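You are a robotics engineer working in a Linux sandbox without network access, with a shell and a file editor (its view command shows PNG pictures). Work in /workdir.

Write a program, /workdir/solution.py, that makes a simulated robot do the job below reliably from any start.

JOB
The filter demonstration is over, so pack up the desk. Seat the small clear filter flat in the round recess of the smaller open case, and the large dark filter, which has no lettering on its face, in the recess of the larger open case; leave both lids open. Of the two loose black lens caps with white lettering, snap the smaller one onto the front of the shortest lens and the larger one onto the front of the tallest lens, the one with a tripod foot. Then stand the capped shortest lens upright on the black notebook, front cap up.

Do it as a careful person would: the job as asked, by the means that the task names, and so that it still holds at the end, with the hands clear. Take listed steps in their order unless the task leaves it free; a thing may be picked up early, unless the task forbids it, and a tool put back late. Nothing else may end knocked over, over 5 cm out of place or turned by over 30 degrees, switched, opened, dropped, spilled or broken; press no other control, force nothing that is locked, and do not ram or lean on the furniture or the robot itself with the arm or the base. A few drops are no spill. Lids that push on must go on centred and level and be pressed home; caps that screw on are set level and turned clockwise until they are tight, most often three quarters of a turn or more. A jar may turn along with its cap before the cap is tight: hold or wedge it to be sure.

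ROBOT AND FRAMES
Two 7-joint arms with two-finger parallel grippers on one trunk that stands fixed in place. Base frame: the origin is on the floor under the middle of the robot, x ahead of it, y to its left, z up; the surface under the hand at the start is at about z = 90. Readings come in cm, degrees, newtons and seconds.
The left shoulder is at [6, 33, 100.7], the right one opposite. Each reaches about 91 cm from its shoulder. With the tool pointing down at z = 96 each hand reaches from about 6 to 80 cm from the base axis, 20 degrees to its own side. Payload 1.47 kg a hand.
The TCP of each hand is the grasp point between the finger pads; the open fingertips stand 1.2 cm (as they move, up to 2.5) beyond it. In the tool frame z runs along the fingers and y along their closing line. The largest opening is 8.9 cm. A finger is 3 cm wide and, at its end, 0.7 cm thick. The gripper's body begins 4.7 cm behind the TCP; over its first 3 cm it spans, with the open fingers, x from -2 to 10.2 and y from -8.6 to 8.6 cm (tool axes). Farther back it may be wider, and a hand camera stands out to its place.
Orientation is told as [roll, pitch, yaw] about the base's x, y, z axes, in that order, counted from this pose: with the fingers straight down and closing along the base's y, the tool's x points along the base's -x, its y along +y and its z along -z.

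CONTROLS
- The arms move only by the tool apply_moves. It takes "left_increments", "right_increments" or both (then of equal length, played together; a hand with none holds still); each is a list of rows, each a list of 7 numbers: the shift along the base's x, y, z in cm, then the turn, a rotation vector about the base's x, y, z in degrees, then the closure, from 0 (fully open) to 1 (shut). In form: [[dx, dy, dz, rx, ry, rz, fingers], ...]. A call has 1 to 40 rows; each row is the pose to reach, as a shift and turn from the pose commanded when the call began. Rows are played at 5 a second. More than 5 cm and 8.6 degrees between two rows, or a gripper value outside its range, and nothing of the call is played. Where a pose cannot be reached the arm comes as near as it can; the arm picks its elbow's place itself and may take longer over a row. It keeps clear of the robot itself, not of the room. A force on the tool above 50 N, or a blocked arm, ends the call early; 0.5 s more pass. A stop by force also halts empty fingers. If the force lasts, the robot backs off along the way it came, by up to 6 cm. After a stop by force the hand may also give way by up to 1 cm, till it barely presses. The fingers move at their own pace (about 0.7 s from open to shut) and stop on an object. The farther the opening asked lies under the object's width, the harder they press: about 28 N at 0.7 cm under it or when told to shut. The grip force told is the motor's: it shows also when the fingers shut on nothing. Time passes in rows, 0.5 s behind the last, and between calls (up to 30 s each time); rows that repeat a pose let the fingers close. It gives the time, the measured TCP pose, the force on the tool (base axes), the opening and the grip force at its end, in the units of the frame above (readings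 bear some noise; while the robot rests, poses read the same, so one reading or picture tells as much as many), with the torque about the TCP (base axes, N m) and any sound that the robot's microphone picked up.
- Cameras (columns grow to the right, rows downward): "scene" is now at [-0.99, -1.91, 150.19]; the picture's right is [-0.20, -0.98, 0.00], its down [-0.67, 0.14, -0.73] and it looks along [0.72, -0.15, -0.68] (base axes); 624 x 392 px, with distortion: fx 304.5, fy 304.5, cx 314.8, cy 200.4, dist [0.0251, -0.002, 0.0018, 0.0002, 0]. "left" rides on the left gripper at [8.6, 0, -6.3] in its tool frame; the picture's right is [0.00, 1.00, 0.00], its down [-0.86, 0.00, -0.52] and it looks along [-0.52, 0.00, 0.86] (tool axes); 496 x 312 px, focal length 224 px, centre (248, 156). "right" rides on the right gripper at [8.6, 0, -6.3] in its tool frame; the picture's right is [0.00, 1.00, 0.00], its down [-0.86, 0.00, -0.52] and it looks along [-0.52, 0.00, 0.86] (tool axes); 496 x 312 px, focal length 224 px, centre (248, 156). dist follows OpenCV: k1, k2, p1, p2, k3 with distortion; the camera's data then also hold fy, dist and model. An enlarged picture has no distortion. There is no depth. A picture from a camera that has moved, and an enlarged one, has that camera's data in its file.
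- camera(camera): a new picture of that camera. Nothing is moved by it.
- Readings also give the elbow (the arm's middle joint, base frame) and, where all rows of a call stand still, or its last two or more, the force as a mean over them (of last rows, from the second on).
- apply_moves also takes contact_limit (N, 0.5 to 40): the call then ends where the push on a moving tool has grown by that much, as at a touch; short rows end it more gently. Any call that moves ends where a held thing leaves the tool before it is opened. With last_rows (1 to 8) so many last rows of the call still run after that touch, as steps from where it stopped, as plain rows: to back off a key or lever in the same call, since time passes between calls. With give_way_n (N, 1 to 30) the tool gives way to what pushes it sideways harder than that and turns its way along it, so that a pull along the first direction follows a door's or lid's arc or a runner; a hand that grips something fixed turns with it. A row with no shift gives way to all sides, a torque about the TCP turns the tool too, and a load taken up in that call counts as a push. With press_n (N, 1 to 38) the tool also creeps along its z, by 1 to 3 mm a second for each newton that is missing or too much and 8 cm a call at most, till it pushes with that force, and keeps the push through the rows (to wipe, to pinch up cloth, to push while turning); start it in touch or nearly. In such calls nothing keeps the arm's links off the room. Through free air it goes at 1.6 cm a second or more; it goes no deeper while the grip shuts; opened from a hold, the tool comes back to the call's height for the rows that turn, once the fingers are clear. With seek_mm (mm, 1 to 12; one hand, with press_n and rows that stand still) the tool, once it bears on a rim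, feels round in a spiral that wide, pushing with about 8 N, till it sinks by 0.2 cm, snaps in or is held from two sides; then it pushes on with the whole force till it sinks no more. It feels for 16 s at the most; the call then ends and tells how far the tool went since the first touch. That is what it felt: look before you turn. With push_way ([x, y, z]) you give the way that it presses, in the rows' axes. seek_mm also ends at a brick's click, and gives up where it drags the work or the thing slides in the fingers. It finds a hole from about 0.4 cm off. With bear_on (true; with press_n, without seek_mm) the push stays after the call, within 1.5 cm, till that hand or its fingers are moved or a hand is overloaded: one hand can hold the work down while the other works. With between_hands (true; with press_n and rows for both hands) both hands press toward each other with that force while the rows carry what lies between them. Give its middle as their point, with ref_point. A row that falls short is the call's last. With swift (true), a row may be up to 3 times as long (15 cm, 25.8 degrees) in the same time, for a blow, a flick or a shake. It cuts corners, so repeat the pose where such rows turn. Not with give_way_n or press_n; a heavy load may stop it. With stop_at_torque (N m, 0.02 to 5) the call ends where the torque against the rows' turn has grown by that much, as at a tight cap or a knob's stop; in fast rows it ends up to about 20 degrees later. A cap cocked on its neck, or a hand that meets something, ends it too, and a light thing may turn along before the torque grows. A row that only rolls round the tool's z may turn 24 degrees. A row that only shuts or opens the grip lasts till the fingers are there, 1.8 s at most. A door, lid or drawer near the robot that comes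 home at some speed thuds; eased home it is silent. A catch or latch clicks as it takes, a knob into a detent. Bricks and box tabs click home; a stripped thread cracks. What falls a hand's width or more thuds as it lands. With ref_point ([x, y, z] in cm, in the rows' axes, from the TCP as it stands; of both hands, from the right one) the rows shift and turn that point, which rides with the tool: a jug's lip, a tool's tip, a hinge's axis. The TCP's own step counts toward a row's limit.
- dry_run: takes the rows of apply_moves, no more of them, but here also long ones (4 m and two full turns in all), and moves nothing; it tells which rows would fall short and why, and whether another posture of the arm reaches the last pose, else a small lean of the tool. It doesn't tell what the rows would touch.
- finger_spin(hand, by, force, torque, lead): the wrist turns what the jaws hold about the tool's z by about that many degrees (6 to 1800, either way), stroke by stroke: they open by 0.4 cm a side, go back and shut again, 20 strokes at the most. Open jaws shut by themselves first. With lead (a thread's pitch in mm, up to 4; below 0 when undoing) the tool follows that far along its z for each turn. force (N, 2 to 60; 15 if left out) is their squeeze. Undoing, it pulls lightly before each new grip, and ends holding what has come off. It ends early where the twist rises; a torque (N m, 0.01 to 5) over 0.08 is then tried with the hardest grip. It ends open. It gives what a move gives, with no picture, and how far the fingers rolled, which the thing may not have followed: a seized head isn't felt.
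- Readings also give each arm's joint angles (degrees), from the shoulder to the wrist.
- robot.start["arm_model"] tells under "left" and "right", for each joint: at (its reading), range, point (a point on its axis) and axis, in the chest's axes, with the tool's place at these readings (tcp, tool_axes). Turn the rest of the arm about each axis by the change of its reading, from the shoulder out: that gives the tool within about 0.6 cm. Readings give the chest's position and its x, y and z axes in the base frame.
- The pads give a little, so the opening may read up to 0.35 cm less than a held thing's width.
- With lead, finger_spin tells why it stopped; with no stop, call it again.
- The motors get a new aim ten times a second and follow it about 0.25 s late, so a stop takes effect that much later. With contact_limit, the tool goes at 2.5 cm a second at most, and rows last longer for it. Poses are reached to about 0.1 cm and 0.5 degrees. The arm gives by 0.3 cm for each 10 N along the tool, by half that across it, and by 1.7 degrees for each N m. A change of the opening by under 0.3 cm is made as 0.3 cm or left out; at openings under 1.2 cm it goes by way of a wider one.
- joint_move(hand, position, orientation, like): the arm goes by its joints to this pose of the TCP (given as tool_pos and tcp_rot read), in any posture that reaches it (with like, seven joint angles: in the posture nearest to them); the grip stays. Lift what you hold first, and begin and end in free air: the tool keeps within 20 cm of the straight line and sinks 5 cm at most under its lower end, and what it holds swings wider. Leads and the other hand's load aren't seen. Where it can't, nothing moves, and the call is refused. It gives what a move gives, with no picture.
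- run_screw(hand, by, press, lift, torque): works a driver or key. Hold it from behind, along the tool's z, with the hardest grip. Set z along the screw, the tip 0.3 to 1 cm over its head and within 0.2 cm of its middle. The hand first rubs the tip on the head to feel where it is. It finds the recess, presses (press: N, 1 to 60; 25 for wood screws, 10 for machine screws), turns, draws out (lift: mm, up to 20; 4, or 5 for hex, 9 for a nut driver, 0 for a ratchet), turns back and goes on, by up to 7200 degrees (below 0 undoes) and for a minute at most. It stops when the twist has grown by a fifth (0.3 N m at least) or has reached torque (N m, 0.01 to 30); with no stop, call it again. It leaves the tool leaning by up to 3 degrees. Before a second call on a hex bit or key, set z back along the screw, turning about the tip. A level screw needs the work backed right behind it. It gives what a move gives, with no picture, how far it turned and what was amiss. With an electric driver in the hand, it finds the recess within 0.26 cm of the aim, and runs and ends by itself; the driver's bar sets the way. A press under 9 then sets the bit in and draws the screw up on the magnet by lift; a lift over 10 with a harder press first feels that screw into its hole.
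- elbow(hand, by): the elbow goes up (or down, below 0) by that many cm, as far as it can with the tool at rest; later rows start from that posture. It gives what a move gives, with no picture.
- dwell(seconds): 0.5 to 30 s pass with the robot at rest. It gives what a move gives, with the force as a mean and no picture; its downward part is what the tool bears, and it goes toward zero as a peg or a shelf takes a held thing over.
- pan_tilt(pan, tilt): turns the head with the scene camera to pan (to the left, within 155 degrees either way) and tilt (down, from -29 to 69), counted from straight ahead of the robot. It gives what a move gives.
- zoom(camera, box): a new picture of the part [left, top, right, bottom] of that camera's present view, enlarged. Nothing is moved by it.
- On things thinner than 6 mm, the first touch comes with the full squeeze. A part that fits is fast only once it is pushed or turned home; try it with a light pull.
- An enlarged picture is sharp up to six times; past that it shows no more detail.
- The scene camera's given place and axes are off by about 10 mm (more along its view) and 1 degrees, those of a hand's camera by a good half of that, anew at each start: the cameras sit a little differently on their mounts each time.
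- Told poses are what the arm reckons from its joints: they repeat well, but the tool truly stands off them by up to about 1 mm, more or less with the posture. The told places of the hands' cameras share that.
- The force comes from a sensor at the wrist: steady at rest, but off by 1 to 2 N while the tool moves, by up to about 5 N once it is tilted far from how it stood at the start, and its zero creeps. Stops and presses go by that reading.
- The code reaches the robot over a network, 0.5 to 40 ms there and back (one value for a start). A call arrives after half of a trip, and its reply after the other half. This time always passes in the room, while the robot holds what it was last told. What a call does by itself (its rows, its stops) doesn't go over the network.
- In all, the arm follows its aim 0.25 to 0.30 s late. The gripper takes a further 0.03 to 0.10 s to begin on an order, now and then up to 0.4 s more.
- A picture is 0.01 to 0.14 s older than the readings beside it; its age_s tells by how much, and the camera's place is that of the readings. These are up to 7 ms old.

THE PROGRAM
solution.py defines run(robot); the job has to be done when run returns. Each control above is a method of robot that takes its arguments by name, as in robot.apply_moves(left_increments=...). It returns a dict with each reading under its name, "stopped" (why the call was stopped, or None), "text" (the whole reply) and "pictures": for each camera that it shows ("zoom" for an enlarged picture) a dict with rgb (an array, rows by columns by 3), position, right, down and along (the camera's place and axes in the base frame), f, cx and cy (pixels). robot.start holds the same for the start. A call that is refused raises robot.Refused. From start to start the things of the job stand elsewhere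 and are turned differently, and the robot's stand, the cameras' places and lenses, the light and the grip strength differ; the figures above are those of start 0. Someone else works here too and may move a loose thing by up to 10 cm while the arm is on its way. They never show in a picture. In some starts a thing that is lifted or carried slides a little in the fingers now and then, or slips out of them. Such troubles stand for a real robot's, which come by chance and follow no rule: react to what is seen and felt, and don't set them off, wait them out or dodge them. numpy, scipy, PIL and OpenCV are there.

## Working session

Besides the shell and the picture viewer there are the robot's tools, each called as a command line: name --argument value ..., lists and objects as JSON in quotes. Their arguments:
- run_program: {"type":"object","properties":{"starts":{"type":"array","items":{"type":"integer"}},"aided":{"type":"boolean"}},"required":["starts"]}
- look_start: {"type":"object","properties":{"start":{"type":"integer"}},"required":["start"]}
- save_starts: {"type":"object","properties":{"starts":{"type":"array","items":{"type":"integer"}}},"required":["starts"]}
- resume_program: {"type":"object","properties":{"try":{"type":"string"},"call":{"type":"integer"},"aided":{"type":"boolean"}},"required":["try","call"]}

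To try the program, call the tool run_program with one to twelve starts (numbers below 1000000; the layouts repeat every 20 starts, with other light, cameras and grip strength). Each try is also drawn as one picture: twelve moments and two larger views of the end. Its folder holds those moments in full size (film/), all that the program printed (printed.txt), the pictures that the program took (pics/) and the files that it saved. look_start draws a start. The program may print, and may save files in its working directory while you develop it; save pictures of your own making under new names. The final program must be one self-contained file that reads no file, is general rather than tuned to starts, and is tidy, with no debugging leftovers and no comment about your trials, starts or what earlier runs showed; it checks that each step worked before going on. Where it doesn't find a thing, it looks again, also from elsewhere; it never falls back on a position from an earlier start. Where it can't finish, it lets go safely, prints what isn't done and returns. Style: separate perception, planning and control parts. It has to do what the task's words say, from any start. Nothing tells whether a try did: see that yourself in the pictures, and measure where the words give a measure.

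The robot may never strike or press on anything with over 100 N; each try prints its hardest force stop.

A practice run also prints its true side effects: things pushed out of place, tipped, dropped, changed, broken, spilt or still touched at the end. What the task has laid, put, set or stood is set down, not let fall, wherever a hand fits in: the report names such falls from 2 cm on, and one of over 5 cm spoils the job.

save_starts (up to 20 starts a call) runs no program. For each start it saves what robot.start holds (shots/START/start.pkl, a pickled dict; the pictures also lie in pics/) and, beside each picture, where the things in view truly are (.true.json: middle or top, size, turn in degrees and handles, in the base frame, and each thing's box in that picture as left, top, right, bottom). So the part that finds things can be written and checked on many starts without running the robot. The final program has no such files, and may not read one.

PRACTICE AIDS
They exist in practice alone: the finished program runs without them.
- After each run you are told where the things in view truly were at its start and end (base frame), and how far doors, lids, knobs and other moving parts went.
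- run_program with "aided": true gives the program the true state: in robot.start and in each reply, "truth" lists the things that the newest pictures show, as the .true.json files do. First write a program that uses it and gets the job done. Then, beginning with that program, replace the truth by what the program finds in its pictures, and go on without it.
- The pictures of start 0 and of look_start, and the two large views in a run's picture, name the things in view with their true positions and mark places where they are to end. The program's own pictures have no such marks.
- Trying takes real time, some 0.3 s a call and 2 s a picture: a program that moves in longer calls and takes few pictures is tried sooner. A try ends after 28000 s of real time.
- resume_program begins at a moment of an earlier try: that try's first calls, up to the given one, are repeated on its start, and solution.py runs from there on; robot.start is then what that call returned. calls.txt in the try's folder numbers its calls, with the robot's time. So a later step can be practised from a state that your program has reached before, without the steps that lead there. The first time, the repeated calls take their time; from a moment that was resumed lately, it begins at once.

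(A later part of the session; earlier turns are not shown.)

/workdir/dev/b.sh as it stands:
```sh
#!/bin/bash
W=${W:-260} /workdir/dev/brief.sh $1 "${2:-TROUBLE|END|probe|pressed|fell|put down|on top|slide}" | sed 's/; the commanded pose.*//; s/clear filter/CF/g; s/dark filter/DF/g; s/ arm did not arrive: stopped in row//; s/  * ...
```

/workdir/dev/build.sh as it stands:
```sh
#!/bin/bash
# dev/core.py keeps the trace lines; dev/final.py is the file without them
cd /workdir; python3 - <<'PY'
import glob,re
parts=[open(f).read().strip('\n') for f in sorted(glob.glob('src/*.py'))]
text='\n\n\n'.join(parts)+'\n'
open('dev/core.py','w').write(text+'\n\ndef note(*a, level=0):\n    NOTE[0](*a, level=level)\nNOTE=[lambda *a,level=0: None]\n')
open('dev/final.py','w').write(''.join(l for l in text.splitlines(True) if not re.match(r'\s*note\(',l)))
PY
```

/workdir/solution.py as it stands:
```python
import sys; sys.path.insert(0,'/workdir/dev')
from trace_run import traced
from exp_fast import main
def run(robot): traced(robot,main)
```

```bash
cd /workdir; cat src/e_hand.py
```

```text
# ======================================================================================
# Control: what a hand can do
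# ======================================================================================

class Hand:
    """One arm with its camera, and the skills that the job is made of.

    The arms' readings differ a little: the offset is how much higher than its known height this hand felt the desk."""

    def __init__(self, link, side, desk):
        self.link, self.side, self.desk, self.arm = link, side, desk, Arm(link, side)
        self.camera = HandCamera(link, self.arm)
        self.planner = Planner(self.arm.kinematics, desk, self.camera.from_pose)
        self.held, self.grip, self.offset, self.calibrated, self.parked = None, None, 0.0, False, False
        self.tries_to_put_down = 0

    # ---- travelling ----

    @property
    def load(self):
        return self.grip.balls(self.held.shape) if self.held else ()

    @property
    def high(self):
        return self.arm.aim.at[2] > self.desk.height + 31.5

    def travel(self, goal):
        """Goes to a pose if there is a clear way; tells whether there was."""
        arm = self.arm
        waypoints = self.planner.route(arm.joints, arm.aim, goal, arm.gap, self.load)
        note("go", self.side, [(*w.at.round(1), round(w.yaw)) for w in waypoints or ()], level=2)
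        if waypoints:
            arm.move(*waypoints, rest=1)
        return bool(waypoints)

    def swing(self, pose):
        """Goes from one high pose to another and ends with the elbow up; a wide swing is made in two."""
        arm, self.parked = self.arm, False
        here, there = (unit(flat(at - arm.kinematics.shoulder)) for at in (arm.aim.at, pose.at))
        if here @ there < 0.2:
            self.swing(self.planner.high_pose(arm.kinematics.shoulder + 42 * unit(here + there)))
        posture = arm.kinematics.elbow_up(pose)
        if not (posture is not None and arm.swing(pose, posture) or self.travel(pose)):
            raise Trouble(f"the {self.side} hand finds no clear way")

    def visit(self, poses, tries=6):
        """Goes to the first of some poses to which there is a clear way."""
        for goal in islice(poses, tries):
            if self.high and not self.held and (self.parked or goal.at[2] < self.arm.aim.at[2] - 3):
                self.swing(replace(self.planner.high_pose(goal.at, 33.0), yaw=goal.yaw))
            if self.travel(goal):
                return
        raise Trouble(f"the {self.side} hand finds no clear way")

    def go(self, pose):
        self.visit([pose])

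    def draw_back(self, height=HOVER):
        self.arm.move(self.arm.aim.raised(0.8), step=0.4)
        self.arm.move(self.arm.aim.raised(height - 0.8), step=2.0)

    def rise(self):
        if not self.high:
            here = self.arm.aim
            self.visit(replace(self.planner.high_pose(here.at + shift, 33.0), yaw=here.yaw)
                       for shift in np.vstack([np.zeros(3), 15 * heading_ring(5)]))

    def direction(self, outward):
        """A far place at an angle from straight ahead, counted towards this arm's side."""
        shoulder = self.arm.kinematics.shoulder
        return shoulder + 60 * heading(outward * np.sign(shoulder[1]))

    def park(self):
        if not self.parked:
            self.rise()
            self.swing(self.planner.high_pose(self.direction(85), 36.0, farthest=30.0))
            self.parked = True

    # ---- looking ----

    def picture(self, points=None):
        view = self.camera.zoom(points)
        if self.held:
            view.cover(self.held.shape.hulls(*self.grip.thing_at(self.arm.pose), 0.4))
        return view

    def look_around(self):
        self.desk.take_in(self.picture(), 0.8 if self.calibrated else 1.5)

    def overview(self, at, farthest=45.0):
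        self.rise()
        self.arm.set_fingers(FULL_GAP)
        self.swing(self.planner.high_pose(at, lean=25.0, farthest=farthest))
        self.look_around()

    def look_from(self, thing, yaw, **options):
        self.visit(self.planner.viewpoints(thing, yaw, self.arm.gap, self.load, **options))

    def close_up(self, thing):
        view = self.picture(np.vstack(thing.shape.circles(thing.at, thing.up, 1.2 + thing.doubt)))
        for other in self.desk.present(thing):
            if other.kind in ("lens", "book"):
                view.cover(other.hulls(0.3))
        return view

    def find_again(self, thing):
        """Looks for a thing that is not where it was, from here and from higher up."""
        note("lost", thing)
        thing.doubt = max(thing.doubt, 1.5)
        for turn in (None, 0, 120, -120):
            if turn is not None:
                self.look_from(thing, self.arm.kinematics.plain_yaw(thing.at) + turn, heights=(25, 17, 11), margin=4.0)
            self.look_around()
            if thing in self.desk.seen:
                return
        thing.lost = True
        raise Trouble(f"the {thing.name} is not in sight")

    def measure(self, thing):
        """Fixes a round thing's pose from close up."""
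        spin = self.arm.aim.yaw - self.arm.kinematics.plain_yaw(thing.at)
        views = self.views_all_round(thing, (60, -60) if spin > 0 else (-60, 60), ((9, 12, 17, 25, 6),))
        if not self.desk.fix_pose(thing, views):
            thing.doubt = 1.5
            raise Trouble(f"the {thing.name} could not be measured")

    def confirm(self, thing):
        """A last look before the hand comes down on a thing."""
        if not self.desk.fix_place(thing, self.close_up(thing)):
            self.find_again(thing)
            raise Moved(f"the {thing.name} has been moved")

    def views_all_round(self, thing, spins, heights):
        """Close pictures of a thing from several sides; it is looked for anew if it moves meanwhile."""
        for _ in range(3):
            views, plain = [], self.arm.kinematics.plain_yaw(thing.at)
            for spin, choices in product(spins, heights):
                self.look_from(thing, plain + spin, heights=choices)
                views.append(self.close_up(thing))
                if not self.desk.recognise(thing, views[-1], settle=self.calibrated):
                    break
            else:
                return views
            self.find_again(thing)
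        raise Trouble(f"the {thing.name} does not stay in sight")

    def calibrate(self, target, level):
        """Finds how the camera sits on its mount, from a sharp target and, if that is tilted, a level thing."""
        views = self.views_all_round(target, (-120, 0, 120), ((15, 19, 25), (7, 10, 13)))
        done = self.desk.fix_mount(target, views, self.camera.mount)
        if done and tilt_of(target.up) > 1.0:
            views = self.views_all_round(level, (60, -60), ((10, 14, 18),))
            done = self.desk.fix_mount_height(level, views, self.camera.mount)
        if not done:
            raise Trouble(f"the {self.side} camera could not be calibrated")
        self.calibrated = True

    # ---- feeling ----

    def feel(self, pose, above, below, sideways=0.1):
        """How far above a pose the tool meets something, or None."""
        self.arm.move(pose.raised(above), step=2.0)
        self.arm.settle(pose.raised(above), sideways, 0.1)
        if self.arm.touch(pose.raised(-below)):
            return float((self.arm.pose.at - pose.at) @ UP / pose.up[2])
        return None

    def feel_desk(self, near):
        """Finds the desk's height with the fingertips, on two bare spots that agree."""
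        grip, tried, heights = Grip.planned(TOUCH_GAP, 0.0), [], []
        for _ in range(4):
            for station in islice(self.planner.bare_stations(grip, TOUCH_GAP, near, 2.8, shun=tried), 1):
                tried.append(Obstacle(station.pose.at, 0.0, 8.0))
                self.go(station.pose.raised(HOVER + 2))
                self.arm.set_fingers(TOUCH_GAP)
                met = self.feel(station.pose, HOVER, 3.0)
                self.draw_back(HOVER + 1)
                self.arm.set_fingers(FULL_GAP)
                heights += [] if met is None else [self.desk.height + met]
                note("desk felt", station.pose.at.round(), met)
            for low, high in zip(sorted(heights), sorted(heights)[1:]):
                if high - low < 0.25:
                    return (low + high) / 2
        raise Trouble("the fingers did not find the desk")

    def touch_down(self, at, up, gap):
        """How far above a place the fingertips meet something when they are so far apart, or None."""
        at = at + self.offset * UP
        pose = Grip.planned(gap, 0.0, self.grip.lean).tool_pose(at, up, self.arm.aim.yaw)
        self.arm.move(pose.raised(1.5), step=0.5)
        self.arm.set_fingers(gap)
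        met = self.feel(pose, 1.3, 0.4)
        note("touch down", met, float(((fingertips(self.arm.pose, self.arm.gap) - at) @ up).min()), self.arm.gap - gap, level=1)
        return None if met is None else float(((fingertips(self.arm.pose, self.arm.gap) - at) @ up).min())

    def feel_height(self, at, up, gap):
        met = self.touch_down(at, up, gap)
        self.arm.move(self.arm.aim.raised(1.5), step=0.5)
        return met

    def feel_riding(self, disc, case):
        """By how much a filter that was just let go stands higher over its case's walls than it should."""
        walls, ring = (self.feel_height(case.at, case.up, disc.width + wider) for wider in (RELEASE, -0.9))
        note("probe", disc.name, walls, ring, ring - walls - disc.shape.height + CASE_WALL)
        if walls is None or ring is None:
            return np.inf
        disc.at, disc.up = case.at + min(ring - disc.shape.height, walls - CASE_WALL) * case.up, case.up
        return ring - disc.shape.height - min(walls - CASE_WALL, 0.2)

    # ---- taking ----

    def straddle(self, thing, pose, grip):
        """Brings the open fingers down beside a thing; tells by how much it lies higher than thought."""
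        clear = thing.shape.height + CAP_HEIGHT + 0.2 - grip.tips
        self.arm.set_fingers(open_gap(thing))
        self.go(pose.raised(max(HOVER, clear + 1)))
        if thing.kind != "lens" and self.desk.lies_flat(thing):
            to_desk = grip.tips + tip_reach(thing.width) - tip_reach(self.arm.gap)
            met = self.feel(pose.raised(-to_desk), clear + to_desk, 0.4)
            note("desk touch", met, level=1)
            if met is not None and abs(met) < 0.4:
                self.offset = met
                return met
        else:
            met = self.feel(pose.raised(self.offset), clear, 0.0)
            if met is None or met < 0.12:
                return self.offset + (met or 0.0)
        raise Trouble(f"the fingers did not get down beside the {thing.name}")

    def check_grip(self):
        note("true in hand", self.held, self.arm.pose, self.grip, level=1)
        if abs(self.arm.gap - self.held.width) > 0.45:
            raise Trouble(f"the {self.held.name} has slipped")

    def close_on(self, thing, grip):
        arm = self.arm
        arm.set_fingers(thing.width - 0.9)
        note("gripped", thing.name, self.side, arm.gap, arm.read("gripper_force"))
        if not -0.45 < arm.gap - thing.width < 0.2:
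            arm.set_fingers(open_gap(thing))
            raise Trouble(f"the fingers missed the {thing.name}")
        self.held, thing.held, thing.lost, thing.host = thing, True, False, None
        self.grip, self.tries_to_put_down = grip.taken(arm.pose, thing.at, thing.up), 0

    def lift(self):
        self.draw_back()
        if self.held:
            self.check_grip()

    def pick(self, thing, station):
        self.arm.set_fingers(FULL_GAP)
        self.look_from(thing, station.pose.yaw)
        self.confirm(thing)
        pose = station.grip.tool_pose(thing.at, thing.up, station.pose.yaw)
        met = self.straddle(thing, pose, station.grip)
        thing.at = thing.at + met * UP
        self.arm.move(pose.raised(met), step=1.0)
        self.arm.settle(pose.raised(met), 0.1, 0.03)
        self.close_on(thing, station.grip)
        self.lift()

    def holds_fast(self, unloaded):
        """Tries the cap in the fingers with a light pull; a lens that comes along is set down again."""
        seat = self.arm.aim
        self.link.heard()
        self.arm.move(seat.raised(0.5), step=0.1)
        weight = self.arm.weigh() - unloaded
        note("light pull", weight, self.link.sounds)
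        if weight < 1.6:
            return False
        self.arm.move(seat, step=0.1)
        return "pop" not in self.link.heard()

    def reach_down(self, thing, base, grip, yaw, above):
        """Takes a thing off a base; the fingers stop where they meet that.  A cap that is fast on a lens stays."""
        thing.at = thing.at + self.offset * UP
        pose, unloaded = grip.tool_pose(thing.at, thing.up, yaw), self.arm.weigh()
        if self.feel(pose, above, 0.0) is None:
            self.arm.settle(pose, 0.1, 0.03)
        self.close_on(thing, grip)
        if base.kind == "lens" and self.holds_fast(unloaded):
            self.let_go(base)
            thing.fell_from = None
        self.lift()

    def take_back(self, thing):
        """Takes hold again of a thing that was just let go on its host."""
        self.arm.set_fingers(thing.width + RELEASE + 0.2)
        self.reach_down(thing, thing.host, planned_grip(thing, self.grip.lean), self.arm.aim.yaw, 1.3)

    def find_on(self, thing, base):
        """Where a fallen thing lies on a dark base, or None.  On a lens or the notebook only lettering shows."""
        desk, seat = self.desk, seat_of(base)[0]
        disc, lift = (desk["small cap"], thing.shape.height - CAP_SKIRT) if thing.kind == "lens" else (thing, 0.0)
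        seat = seat + sum(other.shape.height for other in desk.things if other.host is base) * UP
        guess, views = replace(disc, at=seat + lift * UP, up=UP), []
        within, plain = base.shape.radius + 2.5 * (base.kind == "case"), self.arm.kinematics.plain_yaw(seat)
        self.arm.set_fingers(FULL_GAP)
        for spin in (-60, 60):
            self.look_from(guess, plain + spin, heights=(9, 14, 20, 26), margin=within - 2)
            views.append(self.picture(np.vstack(disc.shape.circles(guess.at, UP, within))))
        at = darkened_place(views, guess, within, desk.present(thing)) if base.kind == "case" \
            else lettered_place(views, guess, within)
        note("on top", thing, base.name, at)
        return at - lift * UP if at is not None and obstacles_of(base)[0].plan_distance(at) < 1 else None

    def take_off(self, thing, base):
        """Takes a fallen thing off a dark base; tells whether it was there."""
        at, grip = self.find_on(thing, base), planned_grip(thing)
        without = [thing, base] + [other for other in self.desk.things if other.host is base]
        station = at is not None and self.planner.station(grip, at, UP, FULL_GAP, without, self.arm.aim.yaw)
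        if station:
            thing.at, thing.up = at, UP
            self.go(station.pose.raised(HOVER))
            self.reach_down(thing, base, grip, station.pose.yaw, 2.5)
        return bool(station)

    def reach_across(self, grip, at, roll):
        """Brings a grip to a place between the arms, with the hand level."""
        *way, goal = self.planner.level_way(grip, at, roll)
        self.rise()
        self.go(way[0])
        self.arm.move(*way[1:], goal.raised(1.5))
        self.arm.move(goal, step=0.5)
        self.arm.settle(goal, 0.06, 0.06)

    def turn_upright(self):
        """Backs a level hand away from the other one and points it down again."""
        aim = self.arm.aim
        if tilt_of(aim.up) > 45:
            at = aim.at + (14 - abs(aim.at[1])) * unit(flat(aim.up))
            self.arm.move(*(Pose(at, aim.yaw, unit(up)) for up in (aim.up, aim.up + UP, UP)))

    def take_over(self, giver, meeting):
        """Takes a cap from the other hand by its other side, with the fingers across that hand's."""
        cap = giver.held
        giver.reach_across(giver.grip, meeting, 0.0)
        at, up = giver.grip.thing_at(giver.arm.pose)
        at, grip = at + cap.shape.height * up, Grip.planned(cap.width, 0.2)
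        self.arm.set_fingers(FULL_GAP)
        self.reach_across(grip, at, 90.0)
        self.arm.set_fingers(cap.width - 0.9)
        if not self.arm.gripping:
            self.arm.set_fingers(FULL_GAP)
            raise Trouble(f"the {self.side} hand missed the {cap.name}")
        giver.let_go()
        cap.turn_over()
        cap.at, cap.up = at, -up
        self.close_on(cap, grip)
        self.lift()

    # ---- putting ----

    def carry_to(self, host):
        """Takes the held thing to just above its host; gives the tool pose that would seat it."""
        for _ in range(3):
            station = self.planner.put_station(self.held, self.grip, host, self.arm.aim.yaw)
            if not station:
                raise Trouble(f"there is no room to put the {self.held.name} on the {host.name}")
            measured_at = host.at
            try:
                if host.kind != "book":
                    self.look_from(host, station.pose.yaw, heights=(5.5, 8, 11, 17))
                    self.confirm(host)
            except Moved:
                self.measure(host)
                continue
            pose = station.pose.shifted(host.at - measured_at).raised(self.offset)
            self.go(pose.raised(HOVER))
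            if host.kind == "book" and not self.desk.still_there(host, self.picture()):
                host.lost = True
                raise Trouble(f"the {host.name} has been moved")
            self.check_grip()
            return pose
        raise Trouble(f"the {host.name} does not stay in place")

    def lower_onto(self, host, pose):
        """Lowers the held thing till it is just above its seat."""
        met = self.feel(pose, 1.6, -0.65)
        if met is None:
            met = self.feel(pose, 0.65, 0.4) if host.kind == "book" else self.find_seat(pose, PLAY[host.kind])
        if met is None or met > 0.6:
            raise Trouble(f"the {self.held.name} does not meet the {host.name} where it should")

    def find_seat(self, pose, play):
        """Touches down on rings of spots till some lie deeper than others, and goes to the middle of those."""
        touches = []
        for spots in (np.vstack([np.zeros(3), 1.15 * heading_ring(4)]), 2.4 * heading_ring(8), 4 * heading_ring(12)):
            for spot in play * spots @ about(UP, pose.yaw).T:
                met = self.feel(pose.shifted(spot), 0.6, 0.4, sideways=0.06)
                if met is None:
                    return None
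                touches.append(flat(self.arm.pose.at - pose.raised(met).at) + met * UP)
                self.arm.move(pose.shifted(spot).raised(0.6), step=0.3)
            heights = np.array(touches)[:, 2]
            if np.ptp(heights) > 0.06:
                break
        deepest = np.array(touches)[heights < heights.min() + 0.035].mean(0)
        note("touches", self.held.name, np.round(touches, 2).tolist(), "->", deepest.round(2))
        seat = pose.shifted(flat(deepest))
        self.arm.settle(seat.raised(0.6), 0.05, 0.1)
        self.arm.move(seat.raised(deepest[2] + 0.12), step=0.2)
        self.arm.settle(seat.raised(deepest[2] + 0.12), 0.025, 0.05)
        return deepest[2]

    def snap(self, cap, lens):
        """Presses on a cap that lies on a lens, harder and harder; tells whether it was heard to snap and felt to sink.

        The arm bends aside under load, so it is steered back over the lens, and the other way as it eases off."""
        cap.at, cap.up = flat(cap.at) + seat_of(lens)[0][2] * UP, UP
        met = self.touch_down(cap.top, UP, TOUCH_GAP)
        if met is None:
            raise Trouble(f"the {cap.name} is not on the {lens.name}")
        arm, axis, steered, sounds = self.arm, self.arm.pose.at, np.zeros(3), ""
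        self.link.heard()
        for force in range(5, 33, 3):
            back = flat(axis - arm.pose.at)
            stopped = arm.press(force, back)
            steered, sounds = steered + back, sounds + self.link.heard()
            note("press", force, (arm.pose.at - axis).round(2), arm.read("force"), sounds, stopped, level=1)
            if stopped or "snap" in sounds:
                break
        if not stopped:
            arm.press(force + 3)
        sunk = axis[2] - arm.pose.at[2]
        cap.at = cap.at + (met - sunk) * UP
        for lighter in np.linspace(force, 1, 4)[1:]:
            arm.press(float(lighter), -steered / 3)
        arm.move(arm.aim.raised(1.5), step=0.5)
        sounds += self.link.heard()
        note("pressed", cap, force, sounds, stopped, sunk, lens)
        return sounds.rfind("snap") > sounds.rfind("pop") and sunk > 0.03

    def let_go(self, host=None):
        """Opens the fingers a little."""
        thing, arm = self.held, self.arm
        thing.at, thing.up = self.grip.thing_at(arm.pose)
        self.held, thing.held, thing.doubt, thing.host = None, False, 0.3, host
        arm.set_fingers(thing.width + RELEASE)

    def put_down(self, near):
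        """Sets the held thing on a bare spot of the desk, clear of where it came from."""
        thing = self.held
        origin = Obstacle(thing.at, 0.0, thing.shape.radius + 2.5)
        stations = self.planner.bare_stations(self.grip, open_gap(thing), near, thing.shape.radius + 1.5,
                                              self.arm.aim.yaw, 0.02 if thing.kind == "lens" else 0.003, [origin])
        for station in islice(stations, 0, 40, 8):
            self.go(station.pose.raised(HOVER))
            met = self.feel(station.pose, HOVER, 1.0)
            if met is not None and met < 1.2 + 1.5 * (thing.kind == "lens"):
                self.let_go()
                thing.at, thing.up, thing.doubt = flat(thing.at) + self.desk.height * UP, UP, 0.8
                note("put down", thing, thing.at.round(1), met)
                self.draw_back()
                return
            self.arm.move(station.pose.raised(HOVER))
        raise Trouble(f"there is no place to set the {thing.name} down")

    def put_straight_down(self):
        """As a last resort, sets the held thing on whatever is below it."""
        thing = self.held
        self.arm.touch(self.arm.aim.at_height(self.desk.height), step=0.3)
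        self.let_go()
        self.desk.lose(thing, thing.at)
        note("put straight down", thing)
        self.draw_back()

    def slide(self, case, station, shift):
        """Draws a case along the desk with the fingertips in its recess."""
        self.arm.set_fingers(FULL_GAP)
        self.look_from(case, station.pose.yaw)
        self.confirm(case)
        pose = station.grip.tool_pose(case.at, UP, station.pose.yaw)
        self.arm.set_fingers(TOUCH_GAP)
        self.go(pose.raised(HOVER))
        if self.feel(pose, 1.5, 1.0) is None:
            raise Trouble(f"the fingers missed the {case.name}")
        case.at, case.slid, case.doubt = case.at + shift, case.slid + shift, 1.0
        stopped = self.arm.press(4) or self.arm.press(4, shift)
        self.draw_back()
        if stopped:
            raise Trouble(f"the {case.name} would not slide: {stopped}")

    def come_free(self):
        """After trouble: lifts off, and sets down what is still in the fingers."""
        thing = self.held
        if thing and not self.arm.gripping:
            self.desk.lose(thing, self.grip.thing_at(self.arm.pose)[0])
            self.held = None
            note("fell", thing, thing.at.round(1), self.arm.pose.at.round(1))
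        self.turn_upright()
        below = [o.top for o in self.planner.tall() if o.plan_distance(self.arm.aim.at) < 2]
        lift = max(below, default=self.desk.height + 1.0) + HOVER + 1.5 - self.arm.aim.at[2]
        if lift > 0.8:
            self.draw_back(min(lift, HOVER + 1))
        self.tries_to_put_down += 1
        if self.held and self.tries_to_put_down > 2:
            self.put_straight_down()
        elif self.held:
            self.put_down(thing.at)
```

```bash
cd /workdir; bash dev/build.sh; python3 dev/lint.py dev/final.py; cp dev/runner.py solution.py; cat solution.py; cat dev/brief.sh; df -h /workdir | tail -1
```

```text
unused def run 2252
undefined set()
import sys; sys.path.insert(0,'/workdir/dev')
from trace_run import traced
def run(robot): traced(robot)
#!/bin/bash
# brief.sh RUN [pattern]
for d in /workdir/runs/$1*; do echo "== $d"; grep -E "${2:-TROUBLE|lost|slide|put down|probe|pressed|END|lens top|there|mount}" $d/trace.txt | cut -c1-${W:-250}; grep -A12 Traceback $d/printed.txt | tail -6; done
/dev/vda        252G  8.8G   73G  11% /
```

run_program --starts '[1001,1005,1009,1013,1006,1010]' --aided true

```text
start 1001: the program ran to its end; ended at 1020 s after 672 calls; force stops 0; side effects: none; picture: runs/047_start1001/film.png
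truly, at the start (base frame, cm): 58mm UV filter middle [40.9, 9.9, 90.3], turned 38.0 degrees; 58mm UV filter case top [57.7, 16.7, 90.3], turned 83.0 degrees; 77mm polarizing filter middle [44.0, 2.0, 90.2], turned -90.0 degrees; 77mm polarizing filter case top [59.0, 2.0, 90.3], turned 90.0 degrees; standard prime lens middle [53.0, -11.0, 93.6], turned -90.0 degrees; telephoto zoom lens middle [57.0, 30.0, 101.5], turned -90.0 degrees; standard prime rear cap middle [53.0, -11.0, 90.7], turned -90.0 degrees; notebook middle [57.0, -28.0, 90.6], turned -90.0 degrees; telephoto lens focus ring middle [57.0, 30.0, 107.3], turned to 0.0 degrees (shut 0.0, open 110.0); telephoto lens zoom ring middle [57.0, 30.0, 102.5], turned to 0.0 degrees (shut 0.0, open 80.0); telephoto zoom front cap middle [43.0, 30.0, 90.4], turned -90.0 degrees; tripod collar middle [57.0, 28.6, 97.2], turned to 0.0 degrees (shut 0.0, open 90.0); standard prime front cap middle [42.0, -14.0, 90.4], turned -90.0 degrees; standard lens focus ring middle [53.0, -11.0, 94.9], turned to 0.0 degrees (shut 0.0, open 110.0); 77mm polarizer ring middle [44.0, 2.0, 90.6], turned to -0.0 degrees (shut 0.0, open 360.0); telephoto zoom rear cap middle [57.0, 30.0, 90.7], turned -90.0 degrees
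truly, at the end (base frame, cm): 58mm UV filter middle [56.7, 13.8, 90.7], turned 31.0 degrees; 58mm UV filter case top [56.8, 13.7, 90.3], turned 84.0 degrees; 77mm polarizing filter middle [59.1, 1.9, 90.5], turned -59.0 degrees; 77mm polarizing filter case top [59.1, 1.9, 90.3], turned 90.0 degrees; standard prime lens middle [56.9, -27.9, 94.9], turned -92.0 degrees; telephoto zoom lens middle [57.0, 30.0, 101.5], turned -90.0 degrees; standard prime rear cap middle [56.9, -27.9, 92.0], turned -92.0 degrees; notebook middle [57.0, -28.0, 90.6], turned -90.0 degrees
truly, parts that move: telephoto lens focus ring turns from 0 (shut) to 110 (open) degrees: 0 at the start, 0 to 0 on the way, 0 at the end; telephoto lens zoom ring turns from 0 (shut) to 80 (open) degrees: 0 at the start, 0 to 0 on the way, 0 at the end; tripod collar turns from 0 (shut) to 90 (open) degrees: 0 at the start, 0 to 0 on the way, 0 at the end; standard lens focus ring turns from 0 (shut) to 110 (open) degrees: 0 at the start, 0 to 1.1 on the way, 1.1 at the end; 77mm polarizer ring turns from 0 (shut) to 360 (open) degrees: -0 at the start, -2.7 to -0 on the way, -2.6 at the end; 58mm UV filter case lid turns from 0 (shut) to 175 (open) degrees: 175 at the start, 175 to 175 on the way, 175 at the end; 77mm polarizing filter case lid turns from 0 (shut) to 175 (open) degrees: 175 at the start, 175 to 175 on the way, 175 at the end; 58mm neutral density filter case lid turns from 0 (shut) to 175 (open) degrees: -0 at the start, -0 to -0 on the way, -0 at the end
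cpu 20 pics 98

start 1005: the program ran to its end; ended at 939 s after 592 calls; force stops 0; side effects: none; picture: runs/047_start1005/film.png
truly, at the start (base frame, cm): 58mm UV filter middle [32.8, 3.6, 90.3], turned 166.0 degrees; 58mm UV filter case top [55.9, 14.8, 90.3], turned 65.0 degrees; 77mm polarizing filter middle [39.0, -3.0, 90.2], turned -90.0 degrees; 77mm polarizing filter case top [54.0, -3.0, 90.3], turned 90.0 degrees; standard prime lens middle [48.0, -16.0, 93.6], turned -90.0 degrees; telephoto zoom lens middle [52.0, 25.0, 101.5], turned -90.0 degrees; standard prime rear cap middle [48.0, -16.0, 90.7], turned -90.0 degrees; notebook middle [52.0, -33.0, 90.6], turned -90.0 degrees; telephoto lens focus ring middle [52.0, 25.0, 107.3], turned to 0.0 degrees (shut 0.0, open 110.0); telephoto lens zoom ring middle [52.0, 25.0, 102.5], turned to 0.0 degrees (shut 0.0, open 80.0); tripod collar middle [52.0, 23.6, 97.2], turned to 0.0 degrees (shut 0.0, open 90.0); standard lens focus ring middle [48.0, -16.0, 94.9], turned to 0.0 degrees (shut 0.0, open 110.0); telephoto zoom front cap middle [38.0, 25.0, 90.4], turned -90.0 degrees; standard prime front cap middle [37.0, -19.0, 90.4], turned -90.0 degrees; 77mm polarizer ring middle [39.0, -3.0, 90.6], turned to -0.0 degrees (shut 0.0, open 360.0); telephoto zoom rear cap middle [52.0, 25.0, 90.7], turned -90.0 degrees
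truly, at the end (base frame, cm): 58mm UV filter middle [57.6, 10.9, 90.7], turned -150.0 degrees; 58mm UV filter case top [57.5, 10.9, 90.3], turned 66.0 degrees; 77mm polarizing filter middle [54.0, -3.1, 90.5], turned -60.0 degrees; 77mm polarizing filter case top [54.0, -3.0, 90.3], turned 90.0 degrees; standard prime lens middle [52.3, -33.2, 94.9], turned -92.0 degrees; telephoto zoom lens middle [52.0, 24.9, 101.5], turned -90.0 degrees; standard prime rear cap middle [52.3, -33.2, 92.0], turned -92.0 degrees; notebook middle [52.0, -33.0, 90.6], turned -90.0 degrees
truly, parts that move: telephoto lens focus ring turns from 0 (shut) to 110 (open) degrees: 0 at the start, 0 to 0 on the way, 0 at the end; telephoto lens zoom ring turns from 0 (shut) to 80 (open) degrees: 0 at the start, 0 to 0 on the way, 0 at the end; tripod collar turns from 0 (shut) to 90 (open) degrees: 0 at the start, 0 to 0 on the way, 0 at the end; standard lens focus ring turns from 0 (shut) to 110 (open) degrees: 0 at the start, 0 to 0 on the way, 0 at the end; 77mm polarizer ring turns from 0 (shut) to 360 (open) degrees: -0 at the start, -0.2 to -0 on the way, -0.2 at the end; 58mm UV filter case lid turns from 0 (shut) to 175 (open) degrees: 175 at the start, 175 to 175 on the way, 175 at the end; 77mm polarizing filter case lid turns from 0 (shut) to 175 (open) degrees: 175 at the start, 175 to 175 on the way, 175 at the end; 58mm neutral density filter case lid turns from 0 (shut) to 175 (open) degrees: -0 at the start, -0 to -0 on the way, -0 at the end
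cpu 19 pics 100

start 1009: the program ran to its end; ended at 979 s after 642 calls; force stops 0; side effects: none; picture: runs/047_start1009/film.png
truly, at the start (base frame, cm): 58mm UV filter middle [18.3, 47.3, 90.3], turned 4.0 degrees; 77mm polarizing filter middle [33.2, 36.1, 90.2], turned -45.0 degrees; 77mm polarizing filter case top [43.8, 46.7, 90.3], turned 135.0 degrees; standard prime lens middle [48.8, 33.3, 93.6], turned -45.0 degrees; telephoto zoom lens middle [22.6, 65.1, 101.5], turned -45.0 degrees; standard prime rear cap middle [48.8, 33.3, 90.7], turned -45.0 degrees; notebook middle [65.0, 23.7, 90.6], turned -142.0 degrees; telephoto lens focus ring middle [22.6, 65.1, 107.3], turned to 0.0 degrees (shut 0.0, open 110.0); telephoto lens zoom ring middle [22.6, 65.1, 102.5], turned to 0.0 degrees (shut 0.0, open 80.0); tripod collar middle [23.6, 64.1, 97.2], turned to 0.0 degrees (shut 0.0, open 90.0); standard prime front cap middle [43.1, 23.4, 90.4], turned -45.0 degrees; telephoto zoom front cap middle [12.7, 55.2, 90.4], turned -45.0 degrees; standard lens focus ring middle [48.8, 33.3, 94.9], turned to 0.0 degrees (shut 0.0, open 110.0); telephoto zoom rear cap middle [22.6, 65.1, 90.7], turned -45.0 degrees; 77mm polarizer ring middle [33.2, 36.1, 90.6], turned to -0.0 degrees (shut 0.0, open 360.0)
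truly, at the end (base frame, cm): 58mm UV filter middle [34.5, 72.6, 90.7], turned 93.0 degrees; 77mm polarizing filter middle [43.8, 46.7, 90.5], turned -21.0 degrees; 77mm polarizing filter case top [43.9, 46.7, 90.3], turned 135.0 degrees; standard prime lens middle [65.5, 23.0, 94.9], turned -45.0 degrees; telephoto zoom lens middle [22.6, 65.1, 101.5], turned -45.0 degrees; standard prime rear cap middle [65.5, 23.0, 92.0], turned -45.0 degrees; notebook middle [65.0, 23.7, 90.6], turned -142.0 degrees; telephoto zoom front cap middle [22.7, 65.1, 112.3], turned -49.0 degrees; telephoto lens focus ring middle [22.6, 65.1, 107.3], turned to 0.0 degrees (shut 0.0, open 110.0); telephoto lens zoom ring middle [22.6, 65.1, 102.5], turned to 0.0 degrees (shut 0.0, open 80.0); tripod collar middle [23.6, 64.2, 97.2], turned to 0.0 degrees (shut 0.0, open 90.0); telephoto zoom rear cap middle [22.6, 65.1, 90.7], turned -45.0 degrees
truly, parts that move: telephoto lens focus ring turns from 0 (shut) to 110 (open) degrees: 0 at the start, 0 to 0 on the way, 0 at the end; telephoto lens zoom ring turns from 0 (shut) to 80 (open) degrees: 0 at the start, 0 to 0 on the way, 0 at the end; tripod collar turns from 0 (shut) to 90 (open) degrees: 0 at the start, 0 to 0 on the way, 0 at the end; standard lens focus ring turns from 0 (shut) to 110 (open) degrees: 0 at the start, 0 to 0 on the way, 0 at the end; 77mm polarizer ring turns from 0 (shut) to 360 (open) degrees: -0 at the start, -0.6 to -0 on the way, -0.6 at the end; 77mm polarizing filter case lid turns from 0 (shut) to 175 (open) degrees: 175 at the start, 175 to 175 on the way, 175 at the end; 58mm neutral density filter case lid turns from 0 (shut) to 175 (open) degrees: -0 at the start, -0 to -0 on the way, -0 at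 the end; 58mm UV filter case lid turns from 0 (shut) to 175 (open) degrees: 175 at the start, 175 to 175 on the way, 175 at the end
cpu 21 pics 111

start 1013: the program ran to its end; ended at 849 s after 546 calls; force stops 0; side effects: none; picture: runs/047_start1013/film.png
truly, at the start (base frame, cm): 58mm UV filter middle [36.7, 8.2, 90.3], turned 56.0 degrees; 58mm UV filter case top [55.4, 24.2, 90.3], turned -98.0 degrees; 77mm polarizing filter middle [39.2, 6.9, 90.9], turned -90.0 degrees; 77mm polarizing filter case top [54.0, 7.0, 90.3], turned 90.0 degrees; standard prime lens middle [48.0, -6.0, 93.6], turned -90.0 degrees; telephoto zoom lens middle [52.0, 35.0, 101.5], turned -90.0 degrees; standard prime rear cap middle [48.0, -6.0, 90.7], turned -90.0 degrees; notebook middle [52.4, -24.1, 90.6], turned 17.0 degrees; telephoto lens focus ring middle [52.0, 35.0, 107.3], turned to 0.0 degrees (shut 0.0, open 110.0); standard lens focus ring middle [48.0, -6.0, 94.9], turned to 0.0 degrees (shut 0.0, open 110.0); standard prime front cap middle [37.0, -9.0, 90.4], turned -90.0 degrees; telephoto lens zoom ring middle [52.0, 35.0, 102.5], turned to 0.0 degrees (shut 0.0, open 80.0); 77mm polarizer ring middle [39.2, 6.9, 91.3], turned to -0.0 degrees (shut 0.0, open 360.0); tripod collar middle [52.0, 33.6, 97.2], turned to 0.0 degrees (shut 0.0, open 90.0); 58mm UV filter case lid middle [47.6, 25.3, 90.5], turned to 175.0 degrees (shut 0.0, open 175.0); telephoto zoom front cap middle [38.0, 35.0, 90.4], turned -90.0 degrees
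truly, at the end (base frame, cm): 58mm UV filter middle [56.8, 20.5, 90.7], turned 82.0 degrees; 58mm UV filter case top [56.8, 20.5, 90.3], turned -99.0 degrees; 77mm polarizing filter middle [54.0, 7.0, 90.5], turned -61.0 degrees; 77mm polarizing filter case top [54.0, 7.0, 90.3], turned 90.0 degrees; standard prime lens middle [52.6, -23.8, 94.9], turned -92.0 degrees; telephoto zoom lens middle [52.1, 34.9, 101.5], turned -90.0 degrees; standard prime rear cap middle [52.6, -23.8, 92.0], turned -92.0 degrees; notebook middle [52.4, -24.1, 90.6], turned 17.0 degrees
truly, parts that move: telephoto lens focus ring turns from 0 (shut) to 110 (open) degrees: 0 at the start, 0 to 0 on the way, 0 at the end; standard lens focus ring turns from 0 (shut) to 110 (open) degrees: 0 at the start, 0 to 0 on the way, 0 at the end; telephoto lens zoom ring turns from 0 (shut) to 80 (open) degrees: 0 at the start, 0 to 0 on the way, 0 at the end; 77mm polarizer ring turns from 0 (shut) to 360 (open) degrees: -0 at the start, -0.2 to 0.1 on the way, -0.2 at the end; tripod collar turns from 0 (shut) to 90 (open) degrees: 0 at the start, 0 to 0 on the way, 0 at the end; 58mm UV filter case lid turns from 0 (shut) to 175 (open) degrees: 175 at the start, 175 to 175 on the way, 175 at the end; 77mm polarizing filter case lid turns from 0 (shut) to 175 (open) degrees: 175 at the start, 175 to 175 on the way, 175 at the end; 58mm neutral density filter case lid turns from 0 (shut) to 175 (open) degrees: -0 at the start, -0 to -0 on the way, -0 at the end
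cpu 17 pics 83

start 1006: the program ran to its end; ended at 843 s after 534 calls; force stops 0; side effects: none; picture: runs/047_start1006/film.png
truly, at the start (base frame, cm): 58mm UV filter middle [39.4, 10.6, 90.3], turned 168.0 degrees; 58mm UV filter case top [62.4, 14.8, 90.3], turned 168.0 degrees; 77mm polarizing filter middle [39.0, -8.0, 90.2], turned -90.0 degrees; 77mm polarizing filter case top [54.0, -8.0, 90.3], turned 90.0 degrees; standard prime lens middle [48.0, -21.0, 93.6], turned -90.0 degrees; telephoto zoom lens middle [52.0, 20.0, 101.5], turned -90.0 degrees; standard prime rear cap middle [48.0, -21.0, 90.7], turned -90.0 degrees; notebook middle [52.0, -38.0, 90.6], turned -90.0 degrees; telephoto lens focus ring middle [52.0, 20.0, 107.3], turned to 0.0 degrees (shut 0.0, open 110.0); telephoto lens zoom ring middle [52.0, 20.0, 102.5], turned to 0.0 degrees (shut 0.0, open 80.0); tripod collar middle [52.0, 18.6, 97.2], turned to 0.0 degrees (shut 0.0, open 90.0); telephoto zoom front cap middle [38.0, 20.0, 90.4], turned -90.0 degrees; 77mm polarizer ring middle [39.0, -8.0, 90.6], turned to -0.0 degrees (shut 0.0, open 360.0); standard lens focus ring middle [48.0, -21.0, 94.9], turned to 0.0 degrees (shut 0.0, open 110.0); standard prime front cap middle [37.0, -24.0, 90.4], turned -90.0 degrees; telephoto zoom rear cap middle [52.0, 20.0, 90.7], turned -90.0 degrees
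truly, at the end (base frame, cm): 58mm UV filter middle [65.3, 14.7, 90.7], turned 136.0 degrees; 58mm UV filter case top [65.3, 14.7, 90.3], turned 168.0 degrees; 77mm polarizing filter middle [54.0, -8.0, 90.5], turned -90.0 degrees; 77mm polarizing filter case top [53.9, -8.0, 90.3], turned 90.0 degrees; standard prime lens middle [52.3, -38.0, 94.9], turned -92.0 degrees; telephoto zoom lens middle [52.1, 20.0, 101.5], turned -90.0 degrees; standard prime rear cap middle [52.3, -38.0, 92.0], turned -92.0 degrees; notebook middle [52.0, -38.0, 90.6], turned -90.0 degrees
truly, parts that move: telephoto lens focus ring turns from 0 (shut) to 110 (open) degrees: 0 at the start, 0 to 0 on the way, 0 at the end; telephoto lens zoom ring turns from 0 (shut) to 80 (open) degrees: 0 at the start, 0 to 0 on the way, 0 at the end; tripod collar turns from 0 (shut) to 90 (open) degrees: 0 at the start, 0 to 0 on the way, 0 at the end; 77mm polarizer ring turns from 0 (shut) to 360 (open) degrees: -0 at the start, -0.1 to -0 on the way, -0.1 at the end; standard lens focus ring turns from 0 (shut) to 110 (open) degrees: 0 at the start, 0 to 0 on the way, 0 at the end; 77mm polarizing filter case lid turns from 0 (shut) to 175 (open) degrees: 175 at the start, 175 to 175 on the way, 175 at the end; 58mm UV filter case lid turns from 0 (shut) to 175 (open) degrees: 175 at the start, 175 to 175 on the way, 175 at the end; 58mm neutral density filter case lid turns from 0 (shut) to 175 (open) degrees: -0 at the start, -0 to -0 on the way, -0 at the end
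cpu 22 pics 82

start 1010: the program ran to its end; ended at 840 s after 545 calls; force stops 0; side effects: none; picture: runs/047_start1010/film.png
truly, at the start (base frame, cm): 58mm UV filter middle [33.0, 0.8, 90.3], turned -57.0 degrees; 58mm UV filter case top [57.1, 13.2, 90.3], turned -34.0 degrees; 77mm polarizing filter middle [34.0, -8.0, 90.2], turned -90.0 degrees; 77mm polarizing filter case top [49.0, -8.0, 90.3], turned 90.0 degrees; standard prime lens middle [43.0, -21.0, 93.6], turned -90.0 degrees; telephoto zoom lens middle [47.0, 20.0, 101.5], turned -90.0 degrees; standard prime rear cap middle [43.0, -21.0, 90.7], turned -90.0 degrees; notebook middle [46.9, -39.2, 90.6], turned 168.0 degrees; telephoto lens focus ring middle [47.0, 20.0, 107.3], turned to 0.0 degrees (shut 0.0, open 110.0); telephoto lens zoom ring middle [47.0, 20.0, 102.5], turned to 0.0 degrees (shut 0.0, open 80.0); tripod collar middle [47.0, 18.6, 97.2], turned to 0.0 degrees (shut 0.0, open 90.0); standard lens focus ring middle [43.0, -21.0, 94.9], turned to 0.0 degrees (shut 0.0, open 110.0); standard prime front cap middle [32.0, -24.0, 90.4], turned -90.0 degrees; telephoto zoom front cap middle [33.0, 20.0, 90.4], turned -90.0 degrees; 77mm polarizer ring middle [34.0, -8.0, 90.6], turned to -0.0 degrees (shut 0.0, open 360.0); telephoto zoom rear cap middle [47.0, 20.0, 90.7], turned -90.0 degrees
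truly, at the end (base frame, cm): 58mm UV filter middle [58.7, 12.6, 90.7], turned 13.0 degrees; 58mm UV filter case top [58.6, 12.5, 90.3], turned -34.0 degrees; 77mm polarizing filter middle [49.1, -8.0, 90.5], turned -101.0 degrees; 77mm polarizing filter case top [49.1, -8.0, 90.3], turned 90.0 degrees; standard prime lens middle [46.9, -39.0, 94.9], turned -86.0 degrees; telephoto zoom lens middle [47.1, 20.0, 101.5], turned -90.0 degrees; standard prime rear cap middle [46.9, -39.0, 92.0], turned -86.0 degrees; notebook middle [46.9, -39.2, 90.6], turned 168.0 degrees
truly, parts that move: telephoto lens focus ring turns from 0 (shut) to 110 (open) degrees: 0 at the start, 0 to 0 on the way, 0 at the end; telephoto lens zoom ring turns from 0 (shut) to 80 (open) degrees: 0 at the start, 0 to 0 on the way, 0 at the end; tripod collar turns from 0 (shut) to 90 (open) degrees: 0 at the start, 0 to 0 on the way, 0 at the end; standard lens focus ring turns from 0 (shut) to 110 (open) degrees: 0 at the start, 0 to 0 on the way, 0 at the end; 77mm polarizer ring turns from 0 (shut) to 360 (open) degrees: -0 at the start, -2.1 to -0 on the way, -2.1 at the end; 77mm polarizing filter case lid turns from 0 (shut) to 175 (open) degrees: 175 at the start, 175 to 175 on the way, 175 at the end; 58mm UV filter case lid turns from 0 (shut) to 175 (open) degrees: 175 at the start, 175 to 175 on the way, 175 at the end; wide lens focus ring turns from 0 (shut) to 110 (open) degrees: 0 at the start, 0 to 0 on the way, 0 at the end
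cpu 20 pics 79
```

```bash
cd /workdir; dev/b.sh 047 'TROUBLE|END|fell|slide|put down|lifted off'
```

```text
== 047_start1001
246s #35 slide small case [57.7 16.7 t0 z90.0 y83.0] [-1.1 -2.8 0. ] [0. 0. 0.] left (merit 4.07 yaw 103 lean 30)
519s #58 TROUBLE the DF did not lie flat in its recess
531s #58 put down DF [46.9 2.0 t0 z90.0 y-97.0] [47.1 2. 90. ] -0.02
941s #91 TROUBLE the short lens does not meet the notebook where it should
953s #91 put down short lens [43.0 -5.0 t0 z90.8 y-86.0] [43.1 -5.1 90. ] 0.79
END CF: [-0.1 0.1 0.3] t1/0 z[90.3, 91.1] | DF: [0. 0. 0.1] t0/0 z[90.3, 90.8] | small cap: [0. 0. 2.9] t0/0 z[97.4, 98.2] | large cap: [ 0. 0. 10.8] t0/0 z[112.0, 112.7] | short lens: [-0.1 0.1 4.3] t0/0 z[92.1, 97.6]
== 047_start1005
242s #33 slide small case [55.9 14.8 t0 z90.0 y65.0] [ 1.6 -3.9 0. ] [0. 0. 0.] left (merit 1.34 yaw 120 lean 30)
357s #47 TROUBLE the left 7 (left hand): the held thing left the tool
357s #47 fell CF [45.1 5.2 t0 z90.0 y-172.0] [49.8 5.1 90. ] [49.7 5.1 96.1]
END CF: [0.1 0. 0.3] t0/0 z[90.3, 91.0] | DF: [ 0. -0.1 0.1] t0/0 z[90.3, 90.8] | small cap: [0. 0. 2.9] t0/0 z[97.4, 98.2] | large cap: [ 0. 0. 10.8] t0/0 z[112.0, 112.7] | short lens: [ 0.3 -0.2 4.3] t0/0 z[92.1, 97.6]
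== 047_start1006
253s #36 slide small case [62.4 14.8 t0 z90.0 y168.0] [3. 0. 0.] [0. 0. 0.] left (merit 4.09 yaw 132 lean 15)
END CF: [0. 0. 0.3] t0/0 z[90.3, 91.0] | DF: [0.1 0. 0.1] t0/0 z[90.3, 90.8] | small cap: [0. 0. 2.9] t0/0 z[97.4, 98.2] | large cap: [ 0. 0. 10.8] t0/0 z[112.0, 112.7] | short lens: [0.3 0. 4.3] t0/0 z[92.1, 97.6]
== 047_start1009
198s #32 slide small case [30.7 71.1 t0 z90.0 y175.0] [3.9 1.6 0. ] [0. 0. 0.] left (merit 3.50 yaw 237 lean 30)
316s #46 TROUBLE the left 13 (left hand): the held thing left the tool
316s #46 fell CF [38.7 52.3 t0 z90.0 y0.0] [39.2 63.9 90. ] [38.8 63.5 96.2]
541s #73 TROUBLE the left 3 (left hand): the held thing left the tool
541s #73 fell DF [33.1 36.0 t0 z90.0 y-45.0] [33.2 36.1 90. ] [33.2 36. 92.8]
END CF: [0. 0. 0.3] t0/0 z[90.3, 91.0] | DF: [-0.1 0. 0.1] t0/0 z[90.3, 90.8] | small cap: [0. 0. 2.9] t0/0 z[97.4, 98.2] | large cap: [ 0.1 0. 10.8] t0/0 z[112.0, 112.7] | short lens: [ 0.5 -0.7 4.3] t0/0 z[92.1, 97.6]
== 047_start1010
244s #33 slide small case [57.1 13.2 t0 z90.0 y-34.0] [ 1.4 -0.6 0. ] [0. 0. 0.] left (merit 4.40 yaw 159 lean 15)
END CF: [0.1 0.1 0.3] t0/0 z[90.3, 91.0] | DF: [0. 0. 0.1] t0/0 z[90.3, 90.8] | small cap: [0. 0. 2.9] t0/0 z[97.4, 98.2] | large cap: [ 0. 0. 10.8] t0/0 z[112.0, 112.7] | short lens: [0. 0.2 4.3] t0/0 z[92.1, 97.6]
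== 047_start1013
235s #28 put down DF [37.3 18.9 t0 z90.0 y-86.0] [37.3 18.9 90. ] 0.05
288s #37 slide small case [55.4 24.2 t0 z90.0 y-98.0] [ 1.6 -3.9 0. ] [0. 0. 0.] left (merit 2.74 yaw 120 lean 30)
772s #76 lifted off 0
END CF: [0. 0. 0.3] t0/0 z[90.3, 91.0] | DF: [0. 0. 0.1] t0/0 z[90.3, 90.8] | small cap: [0. 0. 2.9] t0/0 z[97.4, 98.2] | large cap: [ 0. 0. 10.8] t0/0 z[112.0, 112.7] | short lens: [0.2 0.3 4.3] t0/0 z[92.1, 97.6]
```

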